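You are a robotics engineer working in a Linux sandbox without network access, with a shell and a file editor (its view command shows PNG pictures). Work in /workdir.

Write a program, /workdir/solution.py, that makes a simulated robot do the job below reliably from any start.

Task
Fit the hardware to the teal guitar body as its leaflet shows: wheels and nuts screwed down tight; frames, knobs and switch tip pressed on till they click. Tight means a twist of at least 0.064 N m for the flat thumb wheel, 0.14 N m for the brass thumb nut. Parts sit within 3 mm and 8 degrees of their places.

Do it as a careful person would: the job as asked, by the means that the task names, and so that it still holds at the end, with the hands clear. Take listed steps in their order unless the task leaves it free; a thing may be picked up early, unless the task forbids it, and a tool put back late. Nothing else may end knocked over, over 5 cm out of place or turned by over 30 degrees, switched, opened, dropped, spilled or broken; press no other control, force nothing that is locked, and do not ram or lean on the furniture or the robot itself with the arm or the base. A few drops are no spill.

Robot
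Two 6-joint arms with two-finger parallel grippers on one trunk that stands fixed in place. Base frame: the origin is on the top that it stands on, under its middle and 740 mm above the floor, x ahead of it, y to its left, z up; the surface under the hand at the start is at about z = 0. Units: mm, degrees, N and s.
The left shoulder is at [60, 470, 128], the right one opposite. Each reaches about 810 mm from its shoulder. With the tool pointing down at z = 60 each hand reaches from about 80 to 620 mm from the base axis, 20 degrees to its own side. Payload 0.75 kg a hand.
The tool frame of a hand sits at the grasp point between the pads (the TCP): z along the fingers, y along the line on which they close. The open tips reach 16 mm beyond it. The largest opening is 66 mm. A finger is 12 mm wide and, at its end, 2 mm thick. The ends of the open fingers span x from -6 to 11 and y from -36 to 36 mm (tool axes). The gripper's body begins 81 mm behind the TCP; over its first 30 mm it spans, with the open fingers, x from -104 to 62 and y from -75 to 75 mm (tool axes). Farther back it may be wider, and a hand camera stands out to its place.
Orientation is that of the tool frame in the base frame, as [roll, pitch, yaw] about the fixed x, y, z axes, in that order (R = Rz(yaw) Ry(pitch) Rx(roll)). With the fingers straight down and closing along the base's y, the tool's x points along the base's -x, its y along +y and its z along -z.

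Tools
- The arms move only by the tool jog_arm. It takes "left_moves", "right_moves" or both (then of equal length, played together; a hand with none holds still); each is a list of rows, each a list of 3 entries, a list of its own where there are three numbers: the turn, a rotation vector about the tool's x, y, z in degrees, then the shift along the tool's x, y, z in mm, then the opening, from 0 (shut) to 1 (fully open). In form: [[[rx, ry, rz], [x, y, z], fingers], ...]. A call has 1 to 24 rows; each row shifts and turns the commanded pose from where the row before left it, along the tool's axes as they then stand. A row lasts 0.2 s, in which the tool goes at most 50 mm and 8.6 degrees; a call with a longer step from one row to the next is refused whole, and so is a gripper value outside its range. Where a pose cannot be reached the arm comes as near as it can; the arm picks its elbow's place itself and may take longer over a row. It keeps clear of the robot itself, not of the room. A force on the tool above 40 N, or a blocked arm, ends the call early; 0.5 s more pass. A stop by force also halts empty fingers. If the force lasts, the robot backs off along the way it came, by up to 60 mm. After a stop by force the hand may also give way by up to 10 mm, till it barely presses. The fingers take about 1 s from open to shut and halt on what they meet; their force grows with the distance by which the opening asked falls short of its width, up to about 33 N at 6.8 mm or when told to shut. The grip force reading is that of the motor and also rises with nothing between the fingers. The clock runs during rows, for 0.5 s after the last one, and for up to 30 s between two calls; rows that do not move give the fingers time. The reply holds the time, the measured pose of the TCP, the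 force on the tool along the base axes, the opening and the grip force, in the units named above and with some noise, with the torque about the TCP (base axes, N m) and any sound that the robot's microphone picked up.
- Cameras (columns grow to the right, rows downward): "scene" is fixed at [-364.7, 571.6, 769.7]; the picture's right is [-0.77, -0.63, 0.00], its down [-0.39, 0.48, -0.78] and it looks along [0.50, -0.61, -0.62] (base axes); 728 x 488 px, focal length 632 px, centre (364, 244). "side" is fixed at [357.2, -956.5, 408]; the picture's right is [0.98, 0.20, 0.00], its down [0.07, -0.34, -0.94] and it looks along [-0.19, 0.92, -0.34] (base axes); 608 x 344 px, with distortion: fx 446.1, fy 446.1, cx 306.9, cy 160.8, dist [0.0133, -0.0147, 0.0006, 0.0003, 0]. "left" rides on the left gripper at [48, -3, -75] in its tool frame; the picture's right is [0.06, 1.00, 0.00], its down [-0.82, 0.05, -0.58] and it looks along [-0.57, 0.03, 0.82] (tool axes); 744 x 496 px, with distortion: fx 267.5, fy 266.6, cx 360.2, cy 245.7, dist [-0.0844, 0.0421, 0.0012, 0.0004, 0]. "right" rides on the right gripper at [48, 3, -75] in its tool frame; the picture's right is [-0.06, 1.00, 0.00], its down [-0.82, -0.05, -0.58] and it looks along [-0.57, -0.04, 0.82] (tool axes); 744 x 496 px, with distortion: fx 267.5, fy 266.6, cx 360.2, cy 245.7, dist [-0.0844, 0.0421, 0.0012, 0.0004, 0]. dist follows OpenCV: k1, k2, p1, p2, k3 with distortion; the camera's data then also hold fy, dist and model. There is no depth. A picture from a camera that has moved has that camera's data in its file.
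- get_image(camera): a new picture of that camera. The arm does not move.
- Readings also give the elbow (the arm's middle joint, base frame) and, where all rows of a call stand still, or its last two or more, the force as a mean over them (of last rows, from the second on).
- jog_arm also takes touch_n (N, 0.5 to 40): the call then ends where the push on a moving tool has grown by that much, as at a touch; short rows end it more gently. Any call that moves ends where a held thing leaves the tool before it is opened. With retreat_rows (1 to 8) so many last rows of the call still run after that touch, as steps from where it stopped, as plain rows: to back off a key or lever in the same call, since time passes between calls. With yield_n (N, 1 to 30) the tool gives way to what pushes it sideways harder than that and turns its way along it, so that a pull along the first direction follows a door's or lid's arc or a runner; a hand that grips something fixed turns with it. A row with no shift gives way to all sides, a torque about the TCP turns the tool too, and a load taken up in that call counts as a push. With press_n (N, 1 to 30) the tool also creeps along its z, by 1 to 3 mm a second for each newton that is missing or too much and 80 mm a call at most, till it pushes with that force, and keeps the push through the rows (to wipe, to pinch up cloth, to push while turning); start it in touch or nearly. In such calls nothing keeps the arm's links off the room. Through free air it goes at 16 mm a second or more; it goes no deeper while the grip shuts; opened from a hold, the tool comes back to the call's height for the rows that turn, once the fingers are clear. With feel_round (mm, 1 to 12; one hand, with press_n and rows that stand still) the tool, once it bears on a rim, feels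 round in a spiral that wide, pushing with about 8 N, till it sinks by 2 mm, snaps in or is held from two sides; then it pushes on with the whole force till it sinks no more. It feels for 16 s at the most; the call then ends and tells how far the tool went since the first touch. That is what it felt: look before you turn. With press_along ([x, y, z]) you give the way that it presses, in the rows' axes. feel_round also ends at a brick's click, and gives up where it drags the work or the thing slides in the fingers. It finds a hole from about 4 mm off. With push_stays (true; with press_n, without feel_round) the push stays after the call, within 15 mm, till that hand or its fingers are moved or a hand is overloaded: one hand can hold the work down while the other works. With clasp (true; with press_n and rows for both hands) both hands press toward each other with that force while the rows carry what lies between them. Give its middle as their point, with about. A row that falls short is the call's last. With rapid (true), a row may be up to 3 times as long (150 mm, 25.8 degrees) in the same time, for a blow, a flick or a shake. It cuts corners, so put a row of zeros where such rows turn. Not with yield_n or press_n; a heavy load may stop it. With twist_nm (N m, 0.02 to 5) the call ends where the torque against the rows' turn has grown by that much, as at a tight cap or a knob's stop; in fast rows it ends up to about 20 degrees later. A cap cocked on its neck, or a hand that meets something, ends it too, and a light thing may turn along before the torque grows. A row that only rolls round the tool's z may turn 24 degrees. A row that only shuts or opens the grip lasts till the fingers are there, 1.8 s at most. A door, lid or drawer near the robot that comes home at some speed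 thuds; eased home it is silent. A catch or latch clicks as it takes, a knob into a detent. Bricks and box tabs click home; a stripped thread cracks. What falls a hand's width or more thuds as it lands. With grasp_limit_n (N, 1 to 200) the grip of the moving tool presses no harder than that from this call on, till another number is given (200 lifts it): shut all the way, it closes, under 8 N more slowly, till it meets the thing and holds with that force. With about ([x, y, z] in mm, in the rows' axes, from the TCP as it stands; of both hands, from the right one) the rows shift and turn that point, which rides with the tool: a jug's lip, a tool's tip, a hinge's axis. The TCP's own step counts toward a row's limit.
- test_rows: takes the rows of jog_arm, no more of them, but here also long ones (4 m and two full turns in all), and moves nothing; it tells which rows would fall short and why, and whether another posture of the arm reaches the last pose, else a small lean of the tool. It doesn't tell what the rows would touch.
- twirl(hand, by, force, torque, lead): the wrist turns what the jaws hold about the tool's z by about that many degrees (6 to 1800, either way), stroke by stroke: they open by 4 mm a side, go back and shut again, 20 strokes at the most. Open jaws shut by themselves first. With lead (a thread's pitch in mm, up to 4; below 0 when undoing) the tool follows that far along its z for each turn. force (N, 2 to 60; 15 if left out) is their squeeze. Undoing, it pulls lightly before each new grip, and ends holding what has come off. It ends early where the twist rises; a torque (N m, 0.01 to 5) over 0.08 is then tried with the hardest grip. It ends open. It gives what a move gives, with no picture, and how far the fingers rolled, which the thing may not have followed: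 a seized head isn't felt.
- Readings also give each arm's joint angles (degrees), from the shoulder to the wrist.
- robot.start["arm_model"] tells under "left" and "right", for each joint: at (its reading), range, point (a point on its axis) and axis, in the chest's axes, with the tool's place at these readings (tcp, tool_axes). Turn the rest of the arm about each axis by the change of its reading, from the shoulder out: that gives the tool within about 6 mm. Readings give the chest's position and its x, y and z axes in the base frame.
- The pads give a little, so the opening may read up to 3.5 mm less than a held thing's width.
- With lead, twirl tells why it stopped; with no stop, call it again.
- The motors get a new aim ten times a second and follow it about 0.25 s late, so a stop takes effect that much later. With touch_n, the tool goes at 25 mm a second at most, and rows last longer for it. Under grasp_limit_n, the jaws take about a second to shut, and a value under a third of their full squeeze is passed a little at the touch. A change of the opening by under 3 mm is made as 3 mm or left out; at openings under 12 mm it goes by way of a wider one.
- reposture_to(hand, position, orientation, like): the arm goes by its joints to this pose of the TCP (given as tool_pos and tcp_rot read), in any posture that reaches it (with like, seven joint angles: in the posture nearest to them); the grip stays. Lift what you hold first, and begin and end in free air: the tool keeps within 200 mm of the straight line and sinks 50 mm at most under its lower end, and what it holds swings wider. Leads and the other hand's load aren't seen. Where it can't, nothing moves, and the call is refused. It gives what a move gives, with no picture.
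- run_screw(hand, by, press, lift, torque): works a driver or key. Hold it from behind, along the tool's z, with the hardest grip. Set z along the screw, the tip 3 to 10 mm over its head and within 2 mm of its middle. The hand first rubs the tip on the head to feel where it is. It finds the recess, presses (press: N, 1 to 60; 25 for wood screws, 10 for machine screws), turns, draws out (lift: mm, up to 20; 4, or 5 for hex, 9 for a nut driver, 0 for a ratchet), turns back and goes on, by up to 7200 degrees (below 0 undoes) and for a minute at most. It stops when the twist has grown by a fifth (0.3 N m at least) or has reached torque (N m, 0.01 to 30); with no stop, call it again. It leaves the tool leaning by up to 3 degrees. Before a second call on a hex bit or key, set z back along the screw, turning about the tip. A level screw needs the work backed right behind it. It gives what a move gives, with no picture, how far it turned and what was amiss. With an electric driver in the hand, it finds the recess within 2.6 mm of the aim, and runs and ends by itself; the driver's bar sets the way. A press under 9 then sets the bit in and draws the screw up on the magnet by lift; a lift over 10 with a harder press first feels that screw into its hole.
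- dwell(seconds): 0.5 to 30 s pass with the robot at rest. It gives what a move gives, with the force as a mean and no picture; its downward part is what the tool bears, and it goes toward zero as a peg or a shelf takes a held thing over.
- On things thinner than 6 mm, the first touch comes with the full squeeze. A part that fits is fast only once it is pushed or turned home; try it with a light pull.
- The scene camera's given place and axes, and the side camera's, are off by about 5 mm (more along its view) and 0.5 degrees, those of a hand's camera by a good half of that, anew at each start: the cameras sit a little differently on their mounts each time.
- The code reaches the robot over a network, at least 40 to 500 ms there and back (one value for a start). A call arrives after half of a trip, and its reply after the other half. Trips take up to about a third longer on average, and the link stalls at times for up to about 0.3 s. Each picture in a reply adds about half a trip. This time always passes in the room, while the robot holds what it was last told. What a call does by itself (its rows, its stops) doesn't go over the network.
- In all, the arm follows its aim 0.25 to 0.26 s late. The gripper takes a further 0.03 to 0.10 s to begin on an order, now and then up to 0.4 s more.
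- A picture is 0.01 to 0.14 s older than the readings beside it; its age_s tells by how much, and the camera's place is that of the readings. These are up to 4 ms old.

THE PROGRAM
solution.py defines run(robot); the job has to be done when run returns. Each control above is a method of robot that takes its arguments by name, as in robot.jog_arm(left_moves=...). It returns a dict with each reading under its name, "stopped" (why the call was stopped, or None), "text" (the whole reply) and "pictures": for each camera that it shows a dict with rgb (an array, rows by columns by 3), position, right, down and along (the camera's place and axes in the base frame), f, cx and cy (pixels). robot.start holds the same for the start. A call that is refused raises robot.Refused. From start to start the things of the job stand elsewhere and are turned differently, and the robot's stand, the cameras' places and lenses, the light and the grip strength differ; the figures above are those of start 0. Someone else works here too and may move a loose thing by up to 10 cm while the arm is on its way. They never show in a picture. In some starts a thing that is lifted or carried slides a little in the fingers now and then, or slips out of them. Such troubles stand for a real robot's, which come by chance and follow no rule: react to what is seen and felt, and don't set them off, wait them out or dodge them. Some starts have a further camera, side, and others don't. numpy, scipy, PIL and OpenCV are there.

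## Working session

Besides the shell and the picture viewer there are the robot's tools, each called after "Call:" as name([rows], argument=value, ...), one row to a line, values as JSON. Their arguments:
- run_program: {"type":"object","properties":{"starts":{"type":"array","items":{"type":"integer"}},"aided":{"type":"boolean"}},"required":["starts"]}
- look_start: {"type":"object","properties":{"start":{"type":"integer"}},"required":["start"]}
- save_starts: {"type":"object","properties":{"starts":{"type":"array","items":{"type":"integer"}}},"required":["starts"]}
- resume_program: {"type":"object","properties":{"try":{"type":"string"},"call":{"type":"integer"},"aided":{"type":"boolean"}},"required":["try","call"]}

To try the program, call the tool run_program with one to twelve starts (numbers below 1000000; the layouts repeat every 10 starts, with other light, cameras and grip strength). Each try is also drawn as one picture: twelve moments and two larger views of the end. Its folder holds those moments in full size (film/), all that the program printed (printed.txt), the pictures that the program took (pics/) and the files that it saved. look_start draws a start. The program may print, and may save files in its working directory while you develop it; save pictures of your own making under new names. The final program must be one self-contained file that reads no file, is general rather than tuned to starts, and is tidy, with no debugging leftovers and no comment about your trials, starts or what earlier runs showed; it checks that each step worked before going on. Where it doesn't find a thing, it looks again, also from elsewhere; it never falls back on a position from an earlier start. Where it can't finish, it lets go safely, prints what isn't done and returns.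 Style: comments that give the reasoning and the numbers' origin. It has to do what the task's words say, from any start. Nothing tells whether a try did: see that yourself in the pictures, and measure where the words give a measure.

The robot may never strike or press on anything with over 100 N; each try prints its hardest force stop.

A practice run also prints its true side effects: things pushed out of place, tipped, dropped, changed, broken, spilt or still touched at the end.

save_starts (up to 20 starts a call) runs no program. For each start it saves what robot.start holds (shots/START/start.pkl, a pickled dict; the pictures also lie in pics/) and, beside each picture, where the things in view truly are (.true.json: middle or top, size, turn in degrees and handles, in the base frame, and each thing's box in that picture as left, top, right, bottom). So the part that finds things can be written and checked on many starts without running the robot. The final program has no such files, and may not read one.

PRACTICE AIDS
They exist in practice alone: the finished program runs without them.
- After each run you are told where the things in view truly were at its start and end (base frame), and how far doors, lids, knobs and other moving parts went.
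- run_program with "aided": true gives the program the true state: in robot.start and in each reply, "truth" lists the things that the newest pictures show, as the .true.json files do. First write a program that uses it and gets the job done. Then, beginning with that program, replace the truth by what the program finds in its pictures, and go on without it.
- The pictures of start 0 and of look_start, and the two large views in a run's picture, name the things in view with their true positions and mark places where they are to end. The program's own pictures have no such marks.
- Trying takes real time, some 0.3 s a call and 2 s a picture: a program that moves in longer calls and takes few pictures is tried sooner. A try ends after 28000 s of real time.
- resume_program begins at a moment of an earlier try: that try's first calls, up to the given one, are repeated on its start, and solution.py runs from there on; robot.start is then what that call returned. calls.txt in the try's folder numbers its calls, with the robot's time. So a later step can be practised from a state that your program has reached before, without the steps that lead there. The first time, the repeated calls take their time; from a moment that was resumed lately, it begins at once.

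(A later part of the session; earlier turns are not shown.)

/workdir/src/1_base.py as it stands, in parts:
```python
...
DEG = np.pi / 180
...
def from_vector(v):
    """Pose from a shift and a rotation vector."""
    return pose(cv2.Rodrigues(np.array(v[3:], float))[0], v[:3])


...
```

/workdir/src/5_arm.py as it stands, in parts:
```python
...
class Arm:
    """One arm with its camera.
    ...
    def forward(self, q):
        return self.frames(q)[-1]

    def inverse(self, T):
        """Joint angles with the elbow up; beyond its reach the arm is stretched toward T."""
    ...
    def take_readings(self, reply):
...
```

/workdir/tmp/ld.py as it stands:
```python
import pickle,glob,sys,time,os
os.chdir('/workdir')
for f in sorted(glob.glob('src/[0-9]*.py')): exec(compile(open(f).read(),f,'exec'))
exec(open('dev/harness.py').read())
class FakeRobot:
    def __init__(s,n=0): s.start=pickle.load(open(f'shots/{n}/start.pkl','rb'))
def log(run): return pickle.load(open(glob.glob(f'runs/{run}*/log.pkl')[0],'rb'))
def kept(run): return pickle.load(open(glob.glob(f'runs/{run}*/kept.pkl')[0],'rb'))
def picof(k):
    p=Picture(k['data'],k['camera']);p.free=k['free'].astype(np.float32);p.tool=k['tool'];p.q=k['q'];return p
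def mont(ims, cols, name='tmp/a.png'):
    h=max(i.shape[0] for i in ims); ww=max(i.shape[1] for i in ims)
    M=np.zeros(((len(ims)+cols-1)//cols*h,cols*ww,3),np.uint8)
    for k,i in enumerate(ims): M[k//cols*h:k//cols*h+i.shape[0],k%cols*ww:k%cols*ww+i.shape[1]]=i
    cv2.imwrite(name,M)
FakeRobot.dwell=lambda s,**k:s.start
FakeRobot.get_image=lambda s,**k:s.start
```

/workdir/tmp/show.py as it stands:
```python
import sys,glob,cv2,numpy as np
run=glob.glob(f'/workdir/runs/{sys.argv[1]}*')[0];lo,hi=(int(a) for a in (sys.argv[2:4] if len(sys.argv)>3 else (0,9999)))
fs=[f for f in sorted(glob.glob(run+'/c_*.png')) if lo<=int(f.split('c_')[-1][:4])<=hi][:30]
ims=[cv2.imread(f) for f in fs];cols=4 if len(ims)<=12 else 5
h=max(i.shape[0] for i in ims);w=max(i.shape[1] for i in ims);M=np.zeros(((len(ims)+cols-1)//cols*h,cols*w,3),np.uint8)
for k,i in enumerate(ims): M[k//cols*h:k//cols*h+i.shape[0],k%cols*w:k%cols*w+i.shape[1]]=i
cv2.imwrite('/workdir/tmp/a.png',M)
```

```bash
cd /workdir && python3 - <<'E'
exec(open('tmp/ld.py').read())
for n,name,k,r in log('011'):
    if n in (46,48,50,52,85,87,89,91):
        print(n,name,{a:b for a,b in k.items() if 'moves' not in a}); print({a:b for a,b in r.items() if a.startswith('right') or not a.startswith(('left','chest','text'))})
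E
cat runs/011_start0/calls.txt | cut -c1-150 | sed -n 44,54p; cat shots/0/pics/*scene*.true.json | head -c 1500
```

```text
46 jog_arm {'press_n': 5, 'feel_round': 3}
{'stopped': 'stopped in row 10 (right hand): it sank and bears again, or is held from two sides; the commanded pose is now the measured one', 'clock': 72.7, 'right_tool_pos': [299.3, -104.7, 64.0], 'right_tcp_rot': [177.2, 2.5, -132.2], 'right_force': [0.1, 2.0, 2.7], 'right_mean force': [0.8, 1.83, 6.18], 'right_moment': [-0.1, 0.03, -0.02], 'right_width': 16.7, 'right_grasp_force': 33.4, 'right_joint angles': [55.6, 19.3, 0.0, 96.0, 2.8, 61.9, 6.5], 'right_elbow': [148.0, -342.1, 392.1], "right joints allow a turn about the tool's z of": [160.0, -180.0], 'the right tool went since the first touch': [-2.3, -3.2, -16.3], 'stopped in row 10 (right hand)': 'it sank and bears again, or is held from two sides; the commanded pose is now the measured one', 'truth': [{'name': 'silver pickup', 'centre': [85.0, 195.0, 17.0], 'size': [38.0, 70.0, 34.0], 'yaw': 68.0, 'tilt': 0, 'foot_top_z': [0.0, 34.0]}, {'name': 'black pickup', 'centre': [299.0, 231.0, 17.0], 'size': [38.0, 70.0, 34.0], 'yaw': -29.0, 'tilt': 0, 'foot_top_z': [0.0, 34.0]}, {'name': 'silver bridge', 'centre': [535.0, -346.0, 7.0], 'size': [14.0, 90.0, 14.0], 'yaw': 93.0, 'tilt': 0, 'foot_top_z': [0.0, 14.0]}, {'name': 'black tailpiece', 'centre': [77.0, -309.0, 6.0], 'size': [19.0, 104.0, 12.0], 'yaw': -106.0, 'tilt': 0, 'foot_top_z': [0.0, 12.0]}, {'name': 'black switch ring', 'centre': [432.0, 236.0, 16.0], 'size': [35.0, 35.0, 3.0], 'yaw': -91.0, 'tilt': 0, 'foot_top_z': [14.0, 17.0]}, {'name': 'white pickguard', 'centre': [432.0, 341.0, 16.0], 'size': [100.0, 41.0, 3.0], 'yaw': -91.0, 'tilt': 0, 'foot_top_z': [14.0, 17.0]}, {'name': 'cream pickup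 frame', 'centre': [195.0, 278.0, 5.0], 'size': [47.0, 90.0, 9.0], 'yaw': -61.0, 'tilt': 0, 'foot_top_z': [0.0, 9.0]}, {'name': 'cream pickup frame', 'centre': [315.0, 328.0, 5.0], 'size': [47.0, 90.0, 9.0], 'yaw': -68.0, 'tilt': 0, 'foot_top_z': [0.0, 9.0]}, {'name': 'flat thumb wheel', 'centre': [303.0, -104.0, 52.0], 'size': [19.0, 19.0, 6.0], 'yaw': -63.0, 'tilt': 0, 'foot_top_z': [49.0, 55.0]}, {'name': 'brass thumb nut', 'centre': [266.0, -422.0, 6.0], 'size': [19.0, 19.0, 12.0], 'yaw': -98.0, 'tilt': 0, 'foot_top_z': [0.0, 12.0]}, {'name': 'flat thumb wheel', 'centre': [418.0, -302.0, 15.0], 'size': [19.0, 19.0, 6.0], 'yaw': -94.0, 'tilt': 0, 'foot_top_z': [12.0, 18.0]}, {'name': 'brass thumb nut', 'centre': [332.0, -426.0, 12.0], 'size': [19.0, 19.0, 12.0], 'yaw': 137.0, 'tilt': 0, 'foot_top_z': [6.0, 18.0]}, {'name': 'gold guitar knob', 'centre': [191.0, -454.0, 8.0], 'size': [25.0, 25.0, 16.0], 'yaw': -104.0, 'tilt': 0, 'foot_top_z': [0.0, 16.0]}, {'name': 'gold guitar knob', 'centre': [245.0, -258.0, 8.0], 'size': [25.0, 25.0, 16.0], 'yaw': -179.0, 'tilt': 0, 'foot_top_z': [0.0, 16.0]}, {'name': 'black guitar knob', 'centre': [138.0, -103.0, 8.0], 'size': [25.0, 25.0, 16.0], 'yaw': 57.0, 'tilt': 0, 'foot_top_z': [0.0, 16.0]}, {'name': 'black guitar knob', 'centre': [520.0, -270.0, 8.0], 'size': [25.0, 25.0, 16.0], 'yaw': 73.0, 'tilt': 0, 'foot_top_z': [0.0, 16.0]}]}
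48 twirl {'hand': 'right', 'by': 720, 'force': 20, 'torque': 0.09, 'lead': 0.8}
{'stopped': 'the twist at the wrist rose to the torque asked for', 'clock': 85.0, 'right_tool_pos': [299.4, -103.4, 64.1], 'right_tcp_rot': [176.2, 1.7, -153.1], 'right_force': [1.1, 2.0, 0.7], 'right_mean force': [1.14, 1.64, 0.52], 'right_moment': [-0.05, 0.05, -0.01], 'right_width': 26.9, 'right_grasp_force': 0.1, 'right_joint angles': [55.7, 19.3, 0.0, 96.1, 2.9, 61.4, 27.4], 'right_elbow': [147.0, -342.1, 392.1], 'fingers rolled': 22.0, 'strokes': 2, 'truth': [{'name': 'silver pickup', 'centre': [85.0, 195.0, 17.0], 'size': [38.0, 70.0, 34.0], 'yaw': 68.0, 'tilt': 0, 'foot_top_z': [0.0, 34.0]}, {'name': 'black pickup', 'centre': [299.0, 231.0, 17.0], 'size': [38.0, 70.0, 34.0], 'yaw': -29.0, 'tilt': 0, 'foot_top_z': [0.0, 34.0]}, {'name': 'silver bridge', 'centre': [535.0, -346.0, 7.0], 'size': [14.0, 90.0, 14.0], 'yaw': 93.0, 'tilt': 0, 'foot_top_z': [0.0, 14.0]}, {'name': 'black tailpiece', 'centre': [77.0, -309.0, 6.0], 'size': [19.0, 104.0, 12.0], 'yaw': -106.0, 'tilt': 0, 'foot_top_z': [0.0, 12.0]}, {'name': 'black switch ring', 'centre': [432.0, 236.0, 16.0], 'size': [35.0, 35.0, 3.0], 'yaw': -91.0, 'tilt': 0, 'foot_top_z': [14.0, 17.0]}, {'name': 'white pickguard', 'centre': [432.0, 341.0, 16.0], 'size': [100.0, 41.0, 3.0], 'yaw': -91.0, 'tilt': 0, 'foot_top_z': [14.0, 17.0]}, {'name': 'cream pickup frame', 'centre': [195.0, 278.0, 5.0], 'size': [47.0, 90.0, 9.0], 'yaw': -61.0, 'tilt': 0, 'foot_top_z': [0.0, 9.0]}, {'name': 'cream pickup frame', 'centre': [315.0, 328.0, 5.0], 'size': [47.0, 90.0, 9.0], 'yaw': -68.0, 'tilt': 0, 'foot_top_z': [0.0, 9.0]}, {'name': 'flat thumb wheel', 'centre': [303.0, -104.0, 52.0], 'size': [19.0, 19.0, 6.0], 'yaw': -85.0, 'tilt': 0, 'foot_top_z': [49.0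, 55.0]}, {'name': 'brass thumb nut', 'centre': [266.0, -422.0, 6.0], 'size': [19.0, 19.0, 12.0], 'yaw': -98.0, 'tilt': 0, 'foot_top_z': [0.0, 12.0]}, {'name': 'flat thumb wheel', 'centre': [418.0, -302.0, 15.0], 'size': [19.0, 19.0, 6.0], 'yaw': -94.0, 'tilt': 0, 'foot_top_z': [12.0, 18.0]}, {'name': 'brass thumb nut', 'centre': [332.0, -426.0, 12.0], 'size': [19.0, 19.0, 12.0], 'yaw': 137.0, 'tilt': 0, 'foot_top_z': [6.0, 18.0]}, {'name': 'gold guitar knob', 'centre': [191.0, -454.0, 8.0], 'size': [25.0, 25.0, 16.0], 'yaw': -104.0, 'tilt': 0, 'foot_top_z': [0.0, 16.0]}, {'name': 'gold guitar knob', 'centre': [245.0, -258.0, 8.0], 'size': [25.0, 25.0, 16.0], 'yaw': -179.0, 'tilt': 0, 'foot_top_z': [0.0, 16.0]}, {'name': 'black guitar knob', 'centre': [138.0, -103.0, 8.0], 'size': [25.0, 25.0, 16.0], 'yaw': 57.0, 'tilt': 0, 'foot_top_z': [0.0, 16.0]}, {'name': 'black guitar knob', 'centre': [520.0, -270.0, 8.0], 'size': [25.0, 25.0, 16.0], 'yaw': 73.0, 'tilt': 0, 'foot_top_z': [0.0, 16.0]}]}
50 twirl {'hand': 'right', 'by': 720, 'force': 20, 'torque': 0.09, 'lead': 0.8}
{'stopped': 'the twist at the wrist rose to the torque asked for', 'clock': 98.8, 'right_tool_pos': [299.8, -104.7, 63.7], 'right_tcp_rot': [177.2, 3.1, -124.4], 'right_force': [-0.1, 0.8, 0.9], 'right_mean force': [0.79, 1.28, 0.41], 'right_moment': [-0.11, 0.02, 0.0], 'right_width': 27.9, 'right_grasp_force': 0.1, 'right_joint angles': [55.4, 19.2, 0.0, 96.2, 3.2, 61.6, -1.7], 'right_elbow': [148.1, -342.0, 391.8], 'fingers rolled': 31.0, 'strokes': 2, 'truth': [{'name': 'silver pickup', 'centre': [85.0, 195.0, 17.0], 'size': [38.0, 70.0, 34.0], 'yaw': 68.0, 'tilt': 0, 'foot_top_z': [0.0, 34.0]}, {'name': 'black pickup', 'centre': [299.0, 231.0, 17.0], 'size': [38.0, 70.0, 34.0], 'yaw': -29.0, 'tilt': 0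, 'foot_top_z': [0.0, 34.0]}, {'name': 'silver bridge', 'centre': [535.0, -346.0, 7.0], 'size': [14.0, 90.0, 14.0], 'yaw': 93.0, 'tilt': 0, 'foot_top_z': [0.0, 14.0]}, {'name': 'black tailpiece', 'centre': [77.0, -309.0, 6.0], 'size': [19.0, 104.0, 12.0], 'yaw': -106.0, 'tilt': 0, 'foot_top_z': [0.0, 12.0]}, {'name': 'black switch ring', 'centre': [432.0, 236.0, 16.0], 'size': [35.0, 35.0, 3.0], 'yaw': -91.0, 'tilt': 0, 'foot_top_z': [14.0, 17.0]}, {'name': 'white pickguard', 'centre': [432.0, 341.0, 16.0], 'size': [100.0, 41.0, 3.0], 'yaw': -91.0, 'tilt': 0, 'foot_top_z': [14.0, 17.0]}, {'name': 'cream pickup frame', 'centre': [195.0, 278.0, 5.0], 'size': [47.0, 90.0, 9.0], 'yaw': -61.0, 'tilt': 0, 'foot_top_z': [0.0, 9.0]}, {'name': 'cream pickup frame', 'centre': [315.0, 328.0, 5.0], 'size': [47.0, 90.0, 9.0], 'yaw': -68.0, 'tilt': 0, 'foot_top_z': [0.0, 9.0]}, {'name': 'flat thumb wheel', 'centre': [303.0, -104.0, 52.0], 'size': [19.0, 19.0, 6.0], 'yaw': -106.0, 'tilt': 0, 'foot_top_z': [49.0, 55.0]}, {'name': 'brass thumb nut', 'centre': [266.0, -422.0, 6.0], 'size': [19.0, 19.0, 12.0], 'yaw': -98.0, 'tilt': 0, 'foot_top_z': [0.0, 12.0]}, {'name': 'flat thumb wheel', 'centre': [418.0, -302.0, 15.0], 'size': [19.0, 19.0, 6.0], 'yaw': -94.0, 'tilt': 0, 'foot_top_z': [12.0, 18.0]}, {'name': 'brass thumb nut', 'centre': [332.0, -426.0, 12.0], 'size': [19.0, 19.0, 12.0], 'yaw': 137.0, 'tilt': 0, 'foot_top_z': [6.0, 18.0]}, {'name': 'gold guitar knob', 'centre': [191.0, -454.0, 8.0], 'size': [25.0, 25.0, 16.0], 'yaw': -104.0, 'tilt': 0, 'foot_top_z': [0.0, 16.0]}, {'name': 'gold guitar knob', 'centre': [245.0, -258.0, 8.0], 'size': [25.0, 25.0, 16.0], 'yaw': -179.0, 'tilt': 0, 'foot_top_z': [0.0, 16.0]}, {'name': 'black guitar knob', 'centre': [138.0, -103.0, 8.0], 'size':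 [25.0, 25.0, 16.0], 'yaw': 57.0, 'tilt': 0, 'foot_top_z': [0.0, 16.0]}, {'name': 'black guitar knob', 'centre': [520.0, -270.0, 8.0], 'size': [25.0, 25.0, 16.0], 'yaw': 73.0, 'tilt': 0, 'foot_top_z': [0.0, 16.0]}]}
52 twirl {'hand': 'right', 'by': 720, 'force': 20, 'torque': 0.09, 'lead': 0.8}
{'stopped': 'the twist at the wrist rose to the torque asked for', 'clock': 179.0, 'right_tool_pos': [301.8, -97.7, 63.1], 'right_tcp_rot': [178.4, 3.5, -105.5], 'right_force': [-0.9, -2.2, -0.3], 'right_mean force': [-0.76, -0.5, 0.04], 'right_moment': [0.04, -0.07, 0.01], 'right_width': 66.0, 'right_grasp_force': 0.0, 'right_joint angles': [55.8, 20.7, 0.0, 94.0, 2.9, 62.6, -20.0], 'right_elbow': [150.9, -336.0, 388.1], 'fingers rolled': 216.0, 'strokes': 5, 'truth': [{'name': 'silver pickup', 'centre': [85.0, 195.0, 17.0], 'size': [38.0, 70.0, 34.0], 'yaw': 68.0, 'tilt': 0, 'foot_top_z': [0.0, 34.0]}, {'name': 'black pickup', 'centre': [299.0, 231.0, 17.0], 'size': [38.0, 70.0, 34.0], 'yaw': -29.0, 'tilt': 0, 'foot_top_z': [0.0, 34.0]}, {'name': 'silver bridge', 'centre': [535.0, -346.0, 7.0], 'size': [14.0, 90.0, 14.0], 'yaw': 93.0, 'tilt': 0, 'foot_top_z': [0.0, 14.0]}, {'name': 'black tailpiece', 'centre': [77.0, -309.0, 6.0], 'size': [19.0, 104.0, 12.0], 'yaw': -106.0, 'tilt': 0, 'foot_top_z': [0.0, 12.0]}, {'name': 'black switch ring', 'centre': [432.0, 236.0, 16.0], 'size': [35.0, 35.0, 3.0], 'yaw': -91.0, 'tilt': 0, 'foot_top_z': [14.0, 17.0]}, {'name': 'white pickguard', 'centre': [432.0, 341.0, 16.0], 'size': [100.0, 41.0, 3.0], 'yaw': -91.0, 'tilt': 0, 'foot_top_z': [14.0, 17.0]}, {'name': 'cream pickup frame', 'centre': [195.0, 278.0, 5.0], 'size': [47.0, 90.0, 9.0], 'yaw': -61.0, 'tilt': 0, 'foot_top_z': [0.0, 9.0]}, {'name': 'cream pickup frame', 'centre': [315.0,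 328.0, 5.0], 'size': [47.0, 90.0, 9.0], 'yaw': -68.0, 'tilt': 0, 'foot_top_z': [0.0, 9.0]}, {'name': 'flat thumb wheel', 'centre': [303.0, -104.0, 51.0], 'size': [19.0, 19.0, 6.0], 'yaw': 42.0, 'tilt': 0, 'foot_top_z': [48.0, 54.0]}, {'name': 'brass thumb nut', 'centre': [266.0, -422.0, 6.0], 'size': [19.0, 19.0, 12.0], 'yaw': -98.0, 'tilt': 0, 'foot_top_z': [0.0, 12.0]}, {'name': 'flat thumb wheel', 'centre': [418.0, -302.0, 15.0], 'size': [19.0, 19.0, 6.0], 'yaw': -94.0, 'tilt': 0, 'foot_top_z': [12.0, 18.0]}, {'name': 'brass thumb nut', 'centre': [332.0, -426.0, 12.0], 'size': [19.0, 19.0, 12.0], 'yaw': 137.0, 'tilt': 0, 'foot_top_z': [6.0, 18.0]}, {'name': 'gold guitar knob', 'centre': [191.0, -454.0, 8.0], 'size': [25.0, 25.0, 16.0], 'yaw': -104.0, 'tilt': 0, 'foot_top_z': [0.0, 16.0]}, {'name': 'gold guitar knob', 'centre': [245.0, -258.0, 8.0], 'size': [25.0, 25.0, 16.0], 'yaw': -179.0, 'tilt': 0, 'foot_top_z': [0.0, 16.0]}, {'name': 'black guitar knob', 'centre': [138.0, -103.0, 8.0], 'size': [25.0, 25.0, 16.0], 'yaw': 57.0, 'tilt': 0, 'foot_top_z': [0.0, 16.0]}, {'name': 'black guitar knob', 'centre': [520.0, -270.0, 8.0], 'size': [25.0, 25.0, 16.0], 'yaw': 73.0, 'tilt': 0, 'foot_top_z': [0.0, 16.0]}]}
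85 jog_arm {'press_n': 5, 'feel_round': 3}
{'stopped': 'stopped in row 10 (right hand): it sank and bears again, or is held from two sides; the commanded pose is now the measured one', 'clock': 224.0, 'right_tool_pos': [374.6, -103.6, 64.7], 'right_tcp_rot': [178.0, 1.4, -132.1], 'right_force': [-2.0, -2.2, -3.1], 'right_mean force': [1.58, 1.39, 5.38], 'right_moment': [0.04, -0.1, -0.06], 'right_width': 16.5, 'right_grasp_force': 32.7, 'right_joint angles': [48.5, 28.4, 0.0, 81.0, 2.1, 69.3, -0.1], 'right_elbow': [189.1, -324.0, 364.0], "right joints allow a turn about the tool's z of": [170.0, -170.0], 'the right tool went since the first touch': [-0.7, -1.4, -16.3], 'stopped in row 10 (right hand)': 'it sank and bears again, or is held from two sides; the commanded pose is now the measured one', 'truth': [{'name': 'silver pickup', 'centre': [85.0, 195.0, 17.0], 'size': [38.0, 70.0, 34.0], 'yaw': 68.0, 'tilt': 0, 'foot_top_z': [0.0, 34.0]}, {'name': 'black pickup', 'centre': [299.0, 231.0, 17.0], 'size': [38.0, 70.0, 34.0], 'yaw': -29.0, 'tilt': 0, 'foot_top_z': [0.0, 34.0]}, {'name': 'silver bridge', 'centre': [535.0, -346.0, 7.0], 'size': [14.0, 90.0, 14.0], 'yaw': 93.0, 'tilt': 0, 'foot_top_z': [0.0, 14.0]}, {'name': 'black tailpiece', 'centre': [77.0, -309.0, 6.0], 'size': [19.0, 104.0, 12.0], 'yaw': -106.0, 'tilt': 0, 'foot_top_z': [0.0, 12.0]}, {'name': 'black switch ring', 'centre': [432.0, 236.0, 16.0], 'size': [35.0, 35.0, 3.0], 'yaw': -91.0, 'tilt': 0, 'foot_top_z': [14.0, 17.0]}, {'name': 'white pickguard', 'centre': [432.0, 341.0, 16.0], 'size': [100.0, 41.0, 3.0], 'yaw': -91.0, 'tilt': 0, 'foot_top_z': [14.0, 17.0]}, {'name': 'cream pickup frame', 'centre': [195.0, 278.0, 5.0], 'size': [47.0, 90.0, 9.0], 'yaw': -61.0, 'tilt': 0, 'foot_top_z': [0.0, 9.0]},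 {'name': 'cream pickup frame', 'centre': [315.0, 328.0, 5.0], 'size': [47.0, 90.0, 9.0], 'yaw': -68.0, 'tilt': 0, 'foot_top_z': [0.0, 9.0]}, {'name': 'flat thumb wheel', 'centre': [303.0, -104.0, 51.0], 'size': [19.0, 19.0, 6.0], 'yaw': 42.0, 'tilt': 0, 'foot_top_z': [48.0, 54.0]}, {'name': 'brass thumb nut', 'centre': [266.0, -422.0, 6.0], 'size': [19.0, 19.0, 12.0], 'yaw': -98.0, 'tilt': 0, 'foot_top_z': [0.0, 12.0]}, {'name': 'flat thumb wheel', 'centre': [377.0, -104.0, 52.0], 'size': [19.0, 19.0, 6.0], 'yaw': -62.0, 'tilt': 0, 'foot_top_z': [49.0, 55.0]}, {'name': 'brass thumb nut', 'centre': [332.0, -427.0, 12.0], 'size': [19.0, 19.0, 12.0], 'yaw': 137.0, 'tilt': 0, 'foot_top_z': [6.0, 18.0]}, {'name': 'gold guitar knob', 'centre': [191.0, -454.0, 8.0], 'size': [25.0, 25.0, 16.0], 'yaw': -104.0, 'tilt': 0, 'foot_top_z': [0.0, 16.0]}, {'name': 'gold guitar knob', 'centre': [245.0, -258.0, 8.0], 'size': [25.0, 25.0, 16.0], 'yaw': -179.0, 'tilt': 0, 'foot_top_z': [0.0, 16.0]}, {'name': 'black guitar knob', 'centre': [138.0, -103.0, 8.0], 'size': [25.0, 25.0, 16.0], 'yaw': 57.0, 'tilt': 0, 'foot_top_z': [0.0, 16.0]}, {'name': 'black guitar knob', 'centre': [520.0, -270.0, 8.0], 'size': [25.0, 25.0, 16.0], 'yaw': 73.0, 'tilt': 0, 'foot_top_z': [0.0, 16.0]}]}
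87 twirl {'hand': 'right', 'by': 720, 'force': 20, 'torque': 0.09, 'lead': 2.0}
{'stopped': 'the twist at the wrist rose to the torque asked for', 'clock': 257.6, 'right_tool_pos': [374.6, -103.4, 66.4], 'right_tcp_rot': [178.1, 1.0, -127.6], 'right_force': [0.8, 0.4, -0.1], 'right_mean force': [0.06, 0.1, -0.03], 'right_moment': [-0.08, 0.02, -0.02], 'right_width': 66.0, 'right_grasp_force': 0.1, 'right_joint angles': [48.5, 28.7, 0.0, 80.1, 2.1, 70.4, -4.6], 'right_elbow': [189.9, -323.0, 363.0], 'fingers rolled': 177.0, 'strokes': 4, 'truth': [{'name': 'silver pickup', 'centre': [85.0, 195.0, 17.0], 'size': [38.0, 70.0, 34.0], 'yaw': 68.0, 'tilt': 0, 'foot_top_z': [0.0, 34.0]}, {'name': 'black pickup', 'centre': [299.0, 231.0, 17.0], 'size': [38.0, 70.0, 34.0], 'yaw': -29.0, 'tilt': 0, 'foot_top_z': [0.0, 34.0]}, {'name': 'silver bridge', 'centre': [535.0, -346.0, 7.0], 'size': [14.0, 90.0, 14.0], 'yaw': 93.0, 'tilt': 0, 'foot_top_z': [0.0, 14.0]}, {'name': 'black tailpiece', 'centre': [77.0, -309.0, 6.0], 'size': [19.0, 104.0, 12.0], 'yaw': -106.0, 'tilt': 0, 'foot_top_z': [0.0, 12.0]}, {'name': 'black switch ring', 'centre': [432.0, 236.0, 16.0], 'size': [35.0, 35.0, 3.0], 'yaw': -91.0, 'tilt': 0, 'foot_top_z': [14.0, 17.0]}, {'name': 'white pickguard', 'centre': [432.0, 341.0, 16.0], 'size': [100.0, 41.0, 3.0], 'yaw': -91.0, 'tilt': 0, 'foot_top_z': [14.0, 17.0]}, {'name': 'cream pickup frame', 'centre': [195.0, 278.0, 5.0], 'size': [47.0, 90.0, 9.0], 'yaw': -61.0, 'tilt': 0, 'foot_top_z': [0.0, 9.0]}, {'name': 'cream pickup frame', 'centre': [315.0, 328.0, 5.0], 'size': [47.0, 90.0, 9.0], 'yaw': -68.0, 'tilt': 0, 'foot_top_z': [0.0, 9.0]}, {'name': 'flat thumb wheel', 'centre': [303.0, -104.0, 51.0], 'size': [19.0, 19.0, 6.0], 'yaw': 42.0, 'tilt': 0, 'foot_top_z':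 [48.0, 54.0]}, {'name': 'brass thumb nut', 'centre': [266.0, -422.0, 6.0], 'size': [19.0, 19.0, 12.0], 'yaw': -98.0, 'tilt': 0, 'foot_top_z': [0.0, 12.0]}, {'name': 'flat thumb wheel', 'centre': [377.0, -104.0, 51.0], 'size': [19.0, 19.0, 6.0], 'yaw': 120.0, 'tilt': 0, 'foot_top_z': [48.0, 54.0]}, {'name': 'brass thumb nut', 'centre': [332.0, -427.0, 12.0], 'size': [19.0, 19.0, 12.0], 'yaw': 137.0, 'tilt': 0, 'foot_top_z': [6.0, 18.0]}, {'name': 'gold guitar knob', 'centre': [191.0, -454.0, 8.0], 'size': [25.0, 25.0, 16.0], 'yaw': -104.0, 'tilt': 0, 'foot_top_z': [0.0, 16.0]}, {'name': 'gold guitar knob', 'centre': [245.0, -258.0, 8.0], 'size': [25.0, 25.0, 16.0], 'yaw': -179.0, 'tilt': 0, 'foot_top_z': [0.0, 16.0]}, {'name': 'black guitar knob', 'centre': [138.0, -103.0, 8.0], 'size': [25.0, 25.0, 16.0], 'yaw': 57.0, 'tilt': 0, 'foot_top_z': [0.0, 16.0]}, {'name': 'black guitar knob', 'centre': [520.0, -270.0, 8.0], 'size': [25.0, 25.0, 16.0], 'yaw': 73.0, 'tilt': 0, 'foot_top_z': [0.0, 16.0]}]}
89 twirl {'hand': 'right', 'by': 720, 'force': 20, 'torque': 0.09, 'lead': 2.0}
{'stopped': None, 'clock': 320.1, 'right_tool_pos': [379.1, -101.4, 59.7], 'right_tcp_rot': [-176.6, 0.0, 51.0], 'right_force': [1.2, 1.4, -0.4], 'right_mean force': [-0.04, 0.66, 0.88], 'right_moment': [0.0, 0.04, -0.06], 'right_width': 65.6, 'right_grasp_force': 0.0, 'right_joint angles': [47.7, 30.6, 0.0, 78.2, 3.6, 71.4, 175.5], 'right_elbow': [197.0, -319.0, 356.0], 'fingers rolled': 162.0, 'strokes': 4, 'truth': [{'name': 'silver pickup', 'centre': [85.0, 195.0, 17.0], 'size': [38.0, 70.0, 34.0], 'yaw': 68.0, 'tilt': 0, 'foot_top_z': [0.0, 34.0]}, {'name': 'black pickup', 'centre': [299.0, 231.0, 17.0], 'size': [38.0, 70.0, 34.0], 'yaw': -29.0, 'tilt': 0, 'foot_top_z': [0.0, 34.0]}, {'name': 'silver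 bridge', 'centre': [535.0, -346.0, 7.0], 'size': [14.0, 90.0, 14.0], 'yaw': 93.0, 'tilt': 0, 'foot_top_z': [0.0, 14.0]}, {'name': 'black tailpiece', 'centre': [77.0, -309.0, 6.0], 'size': [19.0, 104.0, 12.0], 'yaw': -106.0, 'tilt': 0, 'foot_top_z': [0.0, 12.0]}, {'name': 'black switch ring', 'centre': [432.0, 236.0, 16.0], 'size': [35.0, 35.0, 3.0], 'yaw': -91.0, 'tilt': 0, 'foot_top_z': [14.0, 17.0]}, {'name': 'white pickguard', 'centre': [432.0, 341.0, 16.0], 'size': [100.0, 41.0, 3.0], 'yaw': -91.0, 'tilt': 0, 'foot_top_z': [14.0, 17.0]}, {'name': 'cream pickup frame', 'centre': [195.0, 278.0, 5.0], 'size': [47.0, 90.0, 9.0], 'yaw': -61.0, 'tilt': 0, 'foot_top_z': [0.0, 9.0]}, {'name': 'cream pickup frame', 'centre': [315.0, 328.0, 5.0], 'size': [47.0, 90.0, 9.0], 'yaw': -68.0, 'tilt': 0, 'foot_top_z': [0.0, 9.0]}, {'name': 'flat thumb wheel', 'centre': [303.0, -104.0, 51.0], 'size': [19.0, 19.0, 6.0], 'yaw': 42.0, 'tilt': 0, 'foot_top_z': [48.0, 54.0]}, {'name': 'brass thumb nut', 'centre': [266.0, -422.0, 6.0], 'size': [19.0, 19.0, 12.0], 'yaw': -98.0, 'tilt': 0, 'foot_top_z': [0.0, 12.0]}, {'name': 'flat thumb wheel', 'centre': [377.0, -104.0, 51.0], 'size': [19.0, 19.0, 6.0], 'yaw': -37.0, 'tilt': 0, 'foot_top_z': [48.0, 54.0]}, {'name': 'brass thumb nut', 'centre': [332.0, -427.0, 12.0], 'size': [19.0, 19.0, 12.0], 'yaw': 137.0, 'tilt': 0, 'foot_top_z': [6.0, 18.0]}, {'name': 'gold guitar knob', 'centre': [191.0, -454.0, 8.0], 'size': [25.0, 25.0, 16.0], 'yaw': -104.0, 'tilt': 0, 'foot_top_z': [0.0, 16.0]}, {'name': 'gold guitar knob', 'centre': [245.0, -258.0, 8.0], 'size': [25.0, 25.0, 16.0], 'yaw': -179.0, 'tilt': 0, 'foot_top_z': [0.0, 16.0]}, {'name': 'black guitar knob', 'centre': [138.0, -103.0, 8.0], 'size': [25.0, 25.0, 16.0], 'yaw': 57.0, 'tilt': 0, 'foot_top_z':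 [0.0, 16.0]}, {'name': 'black guitar knob', 'centre': [520.0, -270.0, 8.0], 'size': [25.0, 25.0, 16.0], 'yaw': 73.0, 'tilt': 0, 'foot_top_z': [0.0, 16.0]}]}
91 twirl {'hand': 'right', 'by': 720, 'force': 20, 'torque': 0.09, 'lead': 2.0}
{'stopped': None, 'clock': 383.9, 'right_tool_pos': [374.6, -99.3, 60.1], 'right_tcp_rot': [-177.1, -2.0, 91.6], 'right_force': [-3.4, -2.0, 3.1], 'right_mean force': [-2.08, -1.26, 2.51], 'right_moment': [-0.03, 0.02, 0.01], 'right_width': 66.0, 'right_grasp_force': 0.0, 'right_joint angles': [48.2, 30.6, 0.0, 78.3, 3.8, 71.7, 135.3], 'right_elbow': [196.1, -318.1, 356.1], 'fingers rolled': 62.0, 'strokes': 2, 'truth': [{'name': 'silver pickup', 'centre': [85.0, 195.0, 17.0], 'size': [38.0, 70.0, 34.0], 'yaw': 68.0, 'tilt': 0, 'foot_top_z': [0.0, 34.0]}, {'name': 'black pickup', 'centre': [299.0, 231.0, 17.0], 'size': [38.0, 70.0, 34.0], 'yaw': -29.0, 'tilt': 0, 'foot_top_z': [0.0, 34.0]}, {'name': 'silver bridge', 'centre': [535.0, -346.0, 7.0], 'size': [14.0, 90.0, 14.0], 'yaw': 93.0, 'tilt': 0, 'foot_top_z': [0.0, 14.0]}, {'name': 'black tailpiece', 'centre': [77.0, -309.0, 6.0], 'size': [19.0, 104.0, 12.0], 'yaw': -106.0, 'tilt': 0, 'foot_top_z': [0.0, 12.0]}, {'name': 'black switch ring', 'centre': [432.0, 236.0, 16.0], 'size': [35.0, 35.0, 3.0], 'yaw': -91.0, 'tilt': 0, 'foot_top_z': [14.0, 17.0]}, {'name': 'white pickguard', 'centre': [432.0, 341.0, 16.0], 'size': [100.0, 41.0, 3.0], 'yaw': -91.0, 'tilt': 0, 'foot_top_z': [14.0, 17.0]}, {'name': 'cream pickup frame', 'centre': [195.0, 278.0, 5.0], 'size': [47.0, 90.0, 9.0], 'yaw': -61.0, 'tilt': 0, 'foot_top_z': [0.0, 9.0]}, {'name': 'cream pickup frame', 'centre': [315.0, 328.0, 5.0], 'size': [47.0, 90.0, 9.0], 'yaw': -68.0, 'tilt': 0, 'foot_top_z': [0.0, 9.0]}, {'name': 'flat thumb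 wheel', 'centre': [303.0, -104.0, 51.0], 'size': [19.0, 19.0, 6.0], 'yaw': 42.0, 'tilt': 0, 'foot_top_z': [48.0, 54.0]}, {'name': 'brass thumb nut', 'centre': [266.0, -422.0, 6.0], 'size': [19.0, 19.0, 12.0], 'yaw': -98.0, 'tilt': 0, 'foot_top_z': [0.0, 12.0]}, {'name': 'flat thumb wheel', 'centre': [377.0, -104.0, 51.0], 'size': [19.0, 19.0, 6.0], 'yaw': -86.0, 'tilt': 0, 'foot_top_z': [48.0, 54.0]}, {'name': 'brass thumb nut', 'centre': [332.0, -427.0, 12.0], 'size': [19.0, 19.0, 12.0], 'yaw': 137.0, 'tilt': 0, 'foot_top_z': [6.0, 18.0]}, {'name': 'gold guitar knob', 'centre': [191.0, -454.0, 8.0], 'size': [25.0, 25.0, 16.0], 'yaw': -104.0, 'tilt': 0, 'foot_top_z': [0.0, 16.0]}, {'name': 'gold guitar knob', 'centre': [245.0, -258.0, 8.0], 'size': [25.0, 25.0, 16.0], 'yaw': -179.0, 'tilt': 0, 'foot_top_z': [0.0, 16.0]}, {'name': 'black guitar knob', 'centre': [138.0, -103.0, 8.0], 'size': [25.0, 25.0, 16.0], 'yaw': 57.0, 'tilt': 0, 'foot_top_z': [0.0, 16.0]}, {'name': 'black guitar knob', 'centre': [520.0, -270.0, 8.0], 'size': [25.0, 25.0, 16.0], 'yaw': 73.0, 'tilt': 0, 'foot_top_z': [0.0, 16.0]}]}
44 62.9 s jog_arm
45 63.0 s get_image
46 72.7 s jog_arm
47 72.8 s get_image
48 85.0 s twirl
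49 85.2 s get_image
50 98.8 s twirl
51 99.0 s get_image
52 179.0 s twirl
53 179.2 s get_image
54 181.4 s jog_arm
{"time_s": 0.0, "things": [{"name": "silver pickup", "centre": [85.0, 195.0, 17.0], "size": [38.0, 70.0, 34.0], "yaw": 68.0, "tilt": 0, "foot_top_z": [0.0, 34.0], "box": [273, 367, 317, 424]}, {"name": "black pickup", "centre": [299.0, 231.0, 17.0], "size": [38.0, 70.0, 34.0], "yaw": -29.0, "tilt": 0, "foot_top_z": [0.0, 34.0], "box": [158, 320, 210, 362]}, {"name": "silver bridge", "centre": [535.0, -346.0, 7.0], "size": [14.0, 90.0, 14.0], "yaw": 93.0, "tilt": 0, "foot_top_z": [0.0, 14.0], "box": [304, 146, 337, 164]}, {"name": "black tailpiece", "centre": [77.0, -309.0, 6.0], "size": [19.0, 104.0, 12.0], "yaw": -106.0, "tilt": 0, "foot_top_z": [0.0, 12.0], "box": [476, 233, 503, 256]}, {"name": "black switch ring", "centre": [432.0, 236.0, 16.0], "size": [35.0, 35.0, 3.0], "yaw": -91.0, "tilt": 0, "foot_top_z": [14.0, 17.0], "box": [122, 298, 143, 314]}, {"name": "white pickguard", "centre": [432.0, 341.0, 16.0], "size": [100.0, 41.0, 3.0], "yaw": -91.0, "tilt": 0, "foot_top_z": [14.0, 17.0], "box": [84, 318, 104, 342]}, {"name": "cream pickup frame", "centre": [195.0, 278.0, 5.0], "size": [47.0, 90.0, 9.0], "yaw": -61.0, "tilt": 0, "foot_top_z": [0.0, 9.0], "box": [169, 379, 238, 417]}, {"name": "cream pickup frame", "centre": [315.0, 328.0, 5.0], "size": [47.0, 90.0, 9.0], "yaw": -68.0, "tilt": 0, "foot_top_z": [0.0, 9.0], "box": [100, 358, 162, 398]}, {"name": "flat thumb wheel", "centre": [363.0, -298.0, 15.0], "size": [19.0, 19.0, 6.0], "yaw": -94.0, "tilt": 0, "foot_
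```

```bash
cd /workdir && python3 tmp/show.py 011 44 96
```

```text
(no output)
```

View /workdir/tmp/a.png

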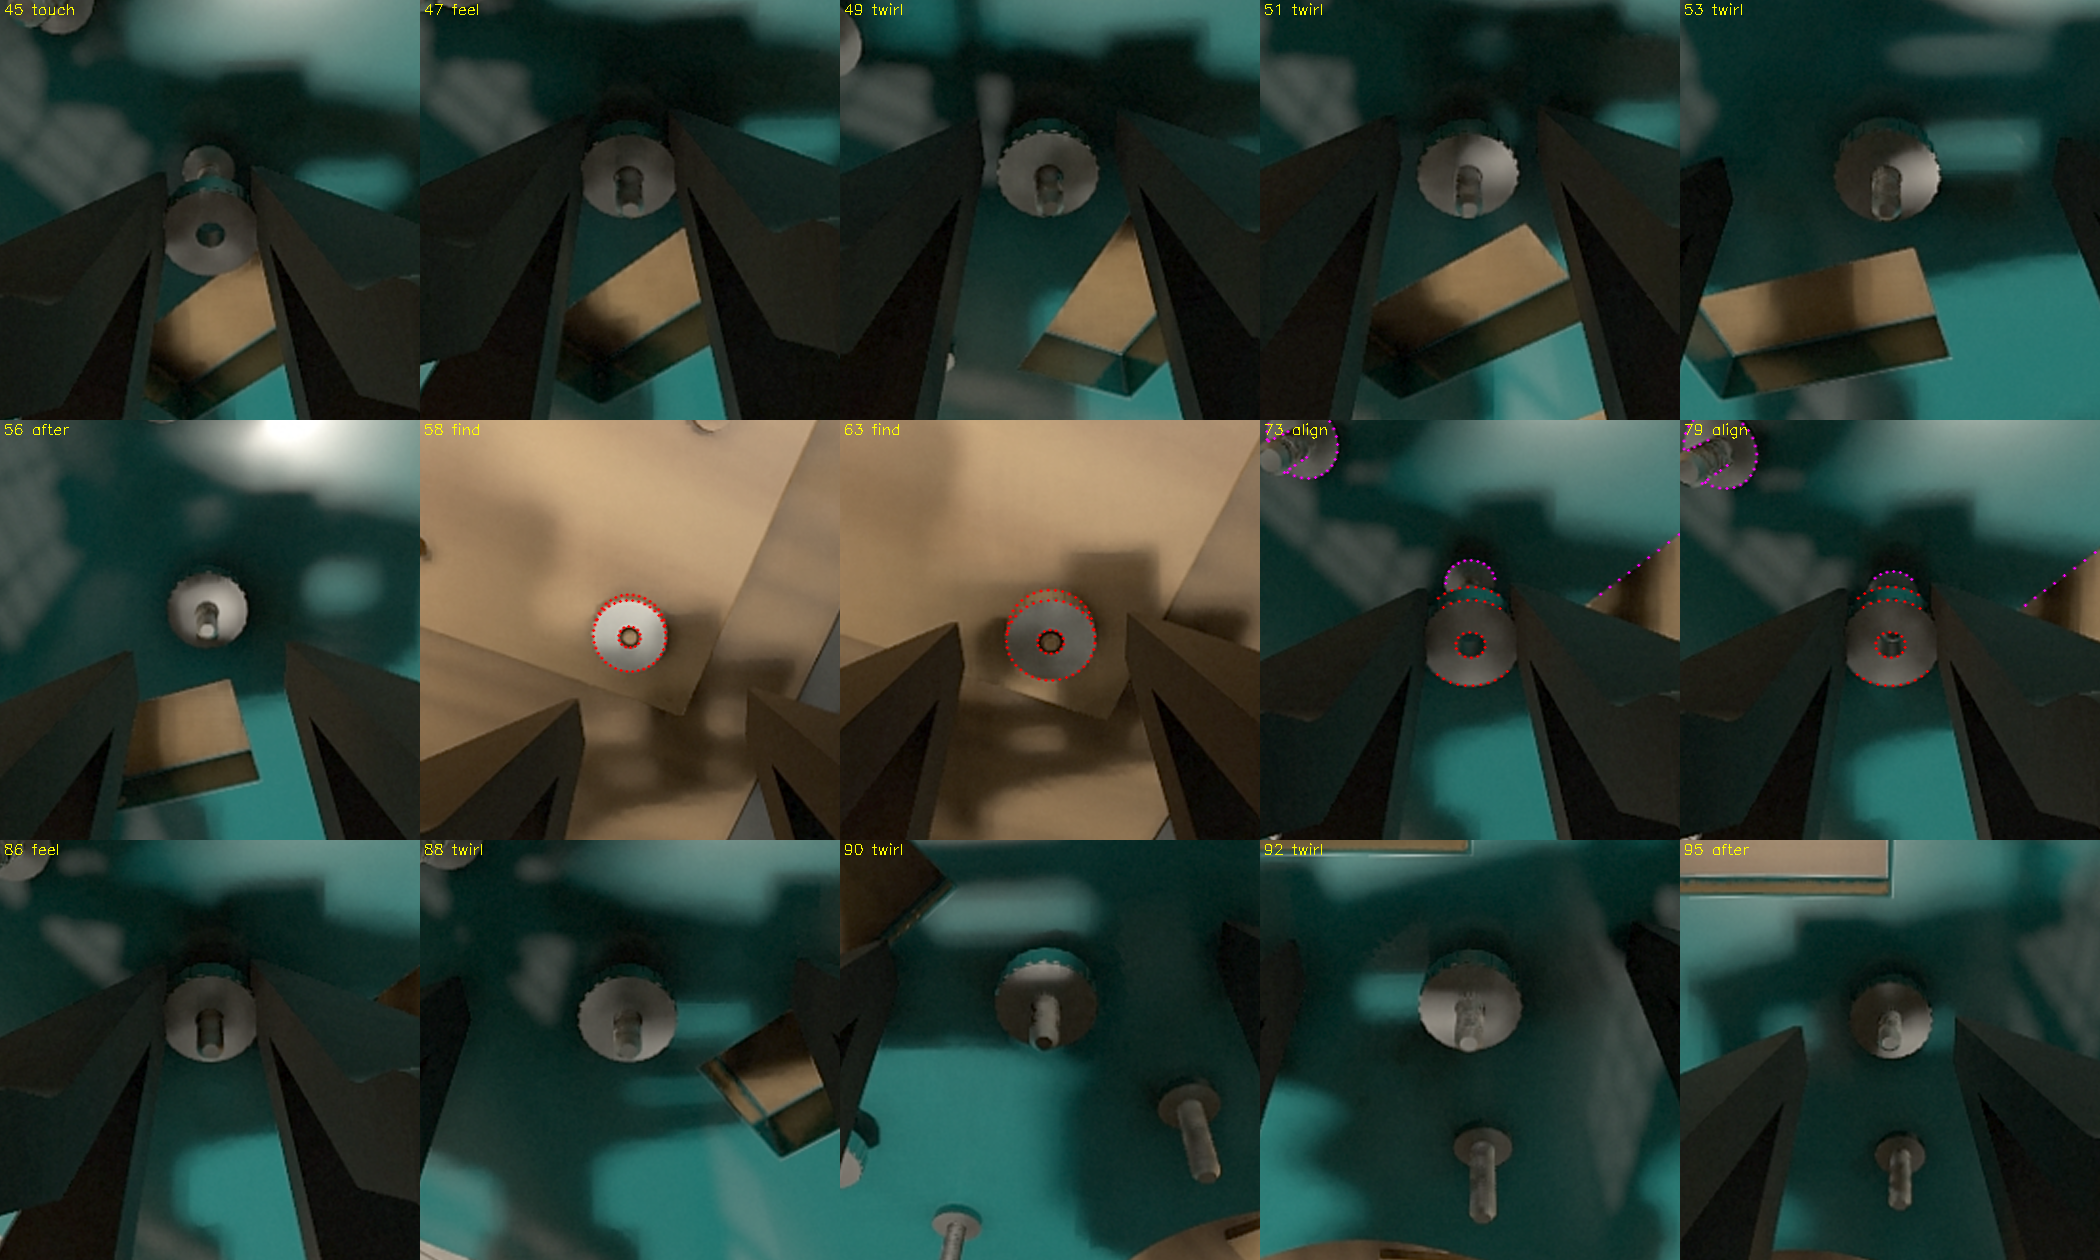

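```bash
cd /workdir && cat > tmp/st.py <<'E'
exec(open('tmp/ld.py').read())
A=Arm(FakeRobot(0),'right')
run,lo,hi=sys.argv[1],int(sys.argv[2]),int(sys.argv[3])
cmd=None
for n,name,k,r in log(run):
    if name!='jog_arm' or 'right_moves' not in k: continue
    q0=A.q.copy();A.take_readings(r)
    if cmd is None: cmd=A.forward(q0)
    c0=A.inverse(cmd)
    for a,b,c in k['right_moves']: cmd=cmd@from_vector(np.r_[b,np.array(a)*DEG])
    c1=A.inverse(cmd)
    if lo<=n<=hi: print(n,len(k['right_moves']),'dc',(c1-c0)/DEG,'dq',(A.q-q0)/DEG,'lag',(c1-A.q)/DEG)
E
python3 tmp/st.py 011 18 43
```

```text
18 8 dc [ 14.04  26.75  -2.11  -1.02 -23.51  -5.08] dq [ 13.68  25.79  -2.19  -1.22 -23.26  -4.28] lag [ 0.11  0.46  0.48  0.12 -0.23 -0.47]
20 3 dc [-0.97  1.41  4.05  0.15 -5.7  -1.6 ] dq [-0.62  1.46  4.01  0.11 -5.52 -1.55] lag [-0.23  0.4   0.53  0.15 -0.41 -0.51]
21 2 dc [ 0.39  0.34  0.23  0.03 -0.74 -0.04] dq [-0.    0.37  0.18 -0.   -0.64 -0.22] lag [ 0.16  0.37  0.57  0.19 -0.51 -0.33]
22 2 dc [ 0.16 -0.41  0.05  0.04 -0.1   0.18] dq [ 0.02 -0.02  0.24  0.11 -0.34  0.05] lag [ 0.29 -0.02  0.38  0.12 -0.28 -0.21]
23 2 dc [ 0.13 -0.37 -0.38 -0.07  0.24  0.13] dq [ 0.15 -0.   -0.02 -0.12  0.04  0.03] lag [ 0.27 -0.38  0.02  0.17 -0.08 -0.1 ]
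25 3 dc [ 0.03  2.15  1.21 -0.05 -2.06  0.21] dq [-0.03  1.57  0.53  0.27 -1.73 -0.14] lag [ 0.33  0.21  0.7  -0.15 -0.41  0.25]
26 2 dc [ 0.05  0.08  0.37 -0.32 -0.89  0.35] dq [-0.02  0.17  0.22 -0.41 -0.54  0.31] lag [ 0.41  0.12  0.84 -0.06 -0.76  0.29]
27 2 dc [ 0.08 -0.35  0.15  0.09 -0.35  0.04] dq [ 0.04  0.04  0.43  0.09 -0.69  0.06] lag [ 0.44 -0.28  0.56 -0.06 -0.42  0.27]
28 2 dc [ 0.04 -0.25 -0.57 -0.    0.34 -0.02] dq [ 0.19 -0.05 -0.01 -0.24  0.18  0.44] lag [ 0.3  -0.48  0.    0.17 -0.26 -0.19]
29 2 dc [-0.37 -0.14 -0.27  0.23  0.16 -0.46] dq [ 0.01 -0.    0.01  0.27  0.05 -0.06] lag [-0.09 -0.61 -0.28  0.13 -0.16 -0.59]
30 4 dc [0. 0. 0. 0. 0. 0.] dq [-0.03 -0.02 -0.04 -0.02 -0.03 -0.12] lag [-0.06 -0.59 -0.24  0.15 -0.13 -0.47]
31 5 dc [-0.   -2.93 -1.81  0.    4.74 -0.01] dq [-0.01 -2.5  -1.98  0.23  4.96 -0.49] lag [-0.06 -1.02 -0.07 -0.08 -0.34  0.01]
32 12 dc [ 27.65  12.54 -25.59  -0.43  14.22  -1.99] dq [ 27.49  11.59 -26.41  -0.81  14.24  -1.53] lag [ 0.1  -0.07  0.74  0.3  -0.37 -0.46]
33 3 dc [-0.47  0.61  0.83  0.67 -1.31 -0.76] dq [-0.14  0.54  0.89  0.24 -1.44 -0.86] lag [-0.23  0.    0.68  0.74 -0.24 -0.36]
35 2 dc [-0.42 -0.34  1.06  0.41 -1.14  0.04] dq [-0.36 -0.05  0.84  0.24 -0.72 -0.07] lag [-0.29 -0.29  0.9   0.91 -0.66 -0.26]
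36 2 dc [-0.06 -0.22  0.19  0.17 -0.43  0.11] dq [-0.28  0.02  0.21  0.63 -0.41 -0.13] lag [-0.07 -0.53  0.87  0.45 -0.68 -0.02]
37 2 dc [ 0.5  -0.28 -0.06 -0.48 -0.02  0.25] dq [ 0.13 -0.02  0.14 -0.44 -0.18  0.39] lag [ 0.31 -0.79  0.67  0.41 -0.52 -0.15]
38 2 dc [ 0.09 -0.23 -0.33 -0.03  0.16 -0.14] dq [ 0.02 -0.02  0.03 -0.03 -0.21  0.02] lag [ 0.39 -1.    0.31  0.41 -0.15 -0.31]
39 2 dc [ 0.08 -0.07 -0.35  0.    0.37 -0.16] dq [ 0.11  0.01 -0.06  0.04  0.35 -0.1 ] lag [ 0.36 -1.09  0.02  0.37 -0.12 -0.37]
41 2 dc [-0.15 -0.04 -0.23  0.14  0.16 -0.17] dq [ 0.02 -0.04  0.04  0.03  0.2   0.02] lag [ 0.19 -1.09 -0.25  0.49 -0.16 -0.56]
42 2 dc [-0.2   0.01 -0.27  0.12 -0.04 -0.19] dq [-0.   -0.04 -0.22  0.09  0.17 -0.53] lag [-0.01 -1.04 -0.31  0.51 -0.37 -0.21]
43 2 dc [-0.19  0.11 -0.05  0.02 -0.2   0.34] dq [-0.12  0.02 -0.04  0.19 -0.2   0.  ] lag [-0.08 -0.95 -0.32  0.35 -0.37  0.13]
```

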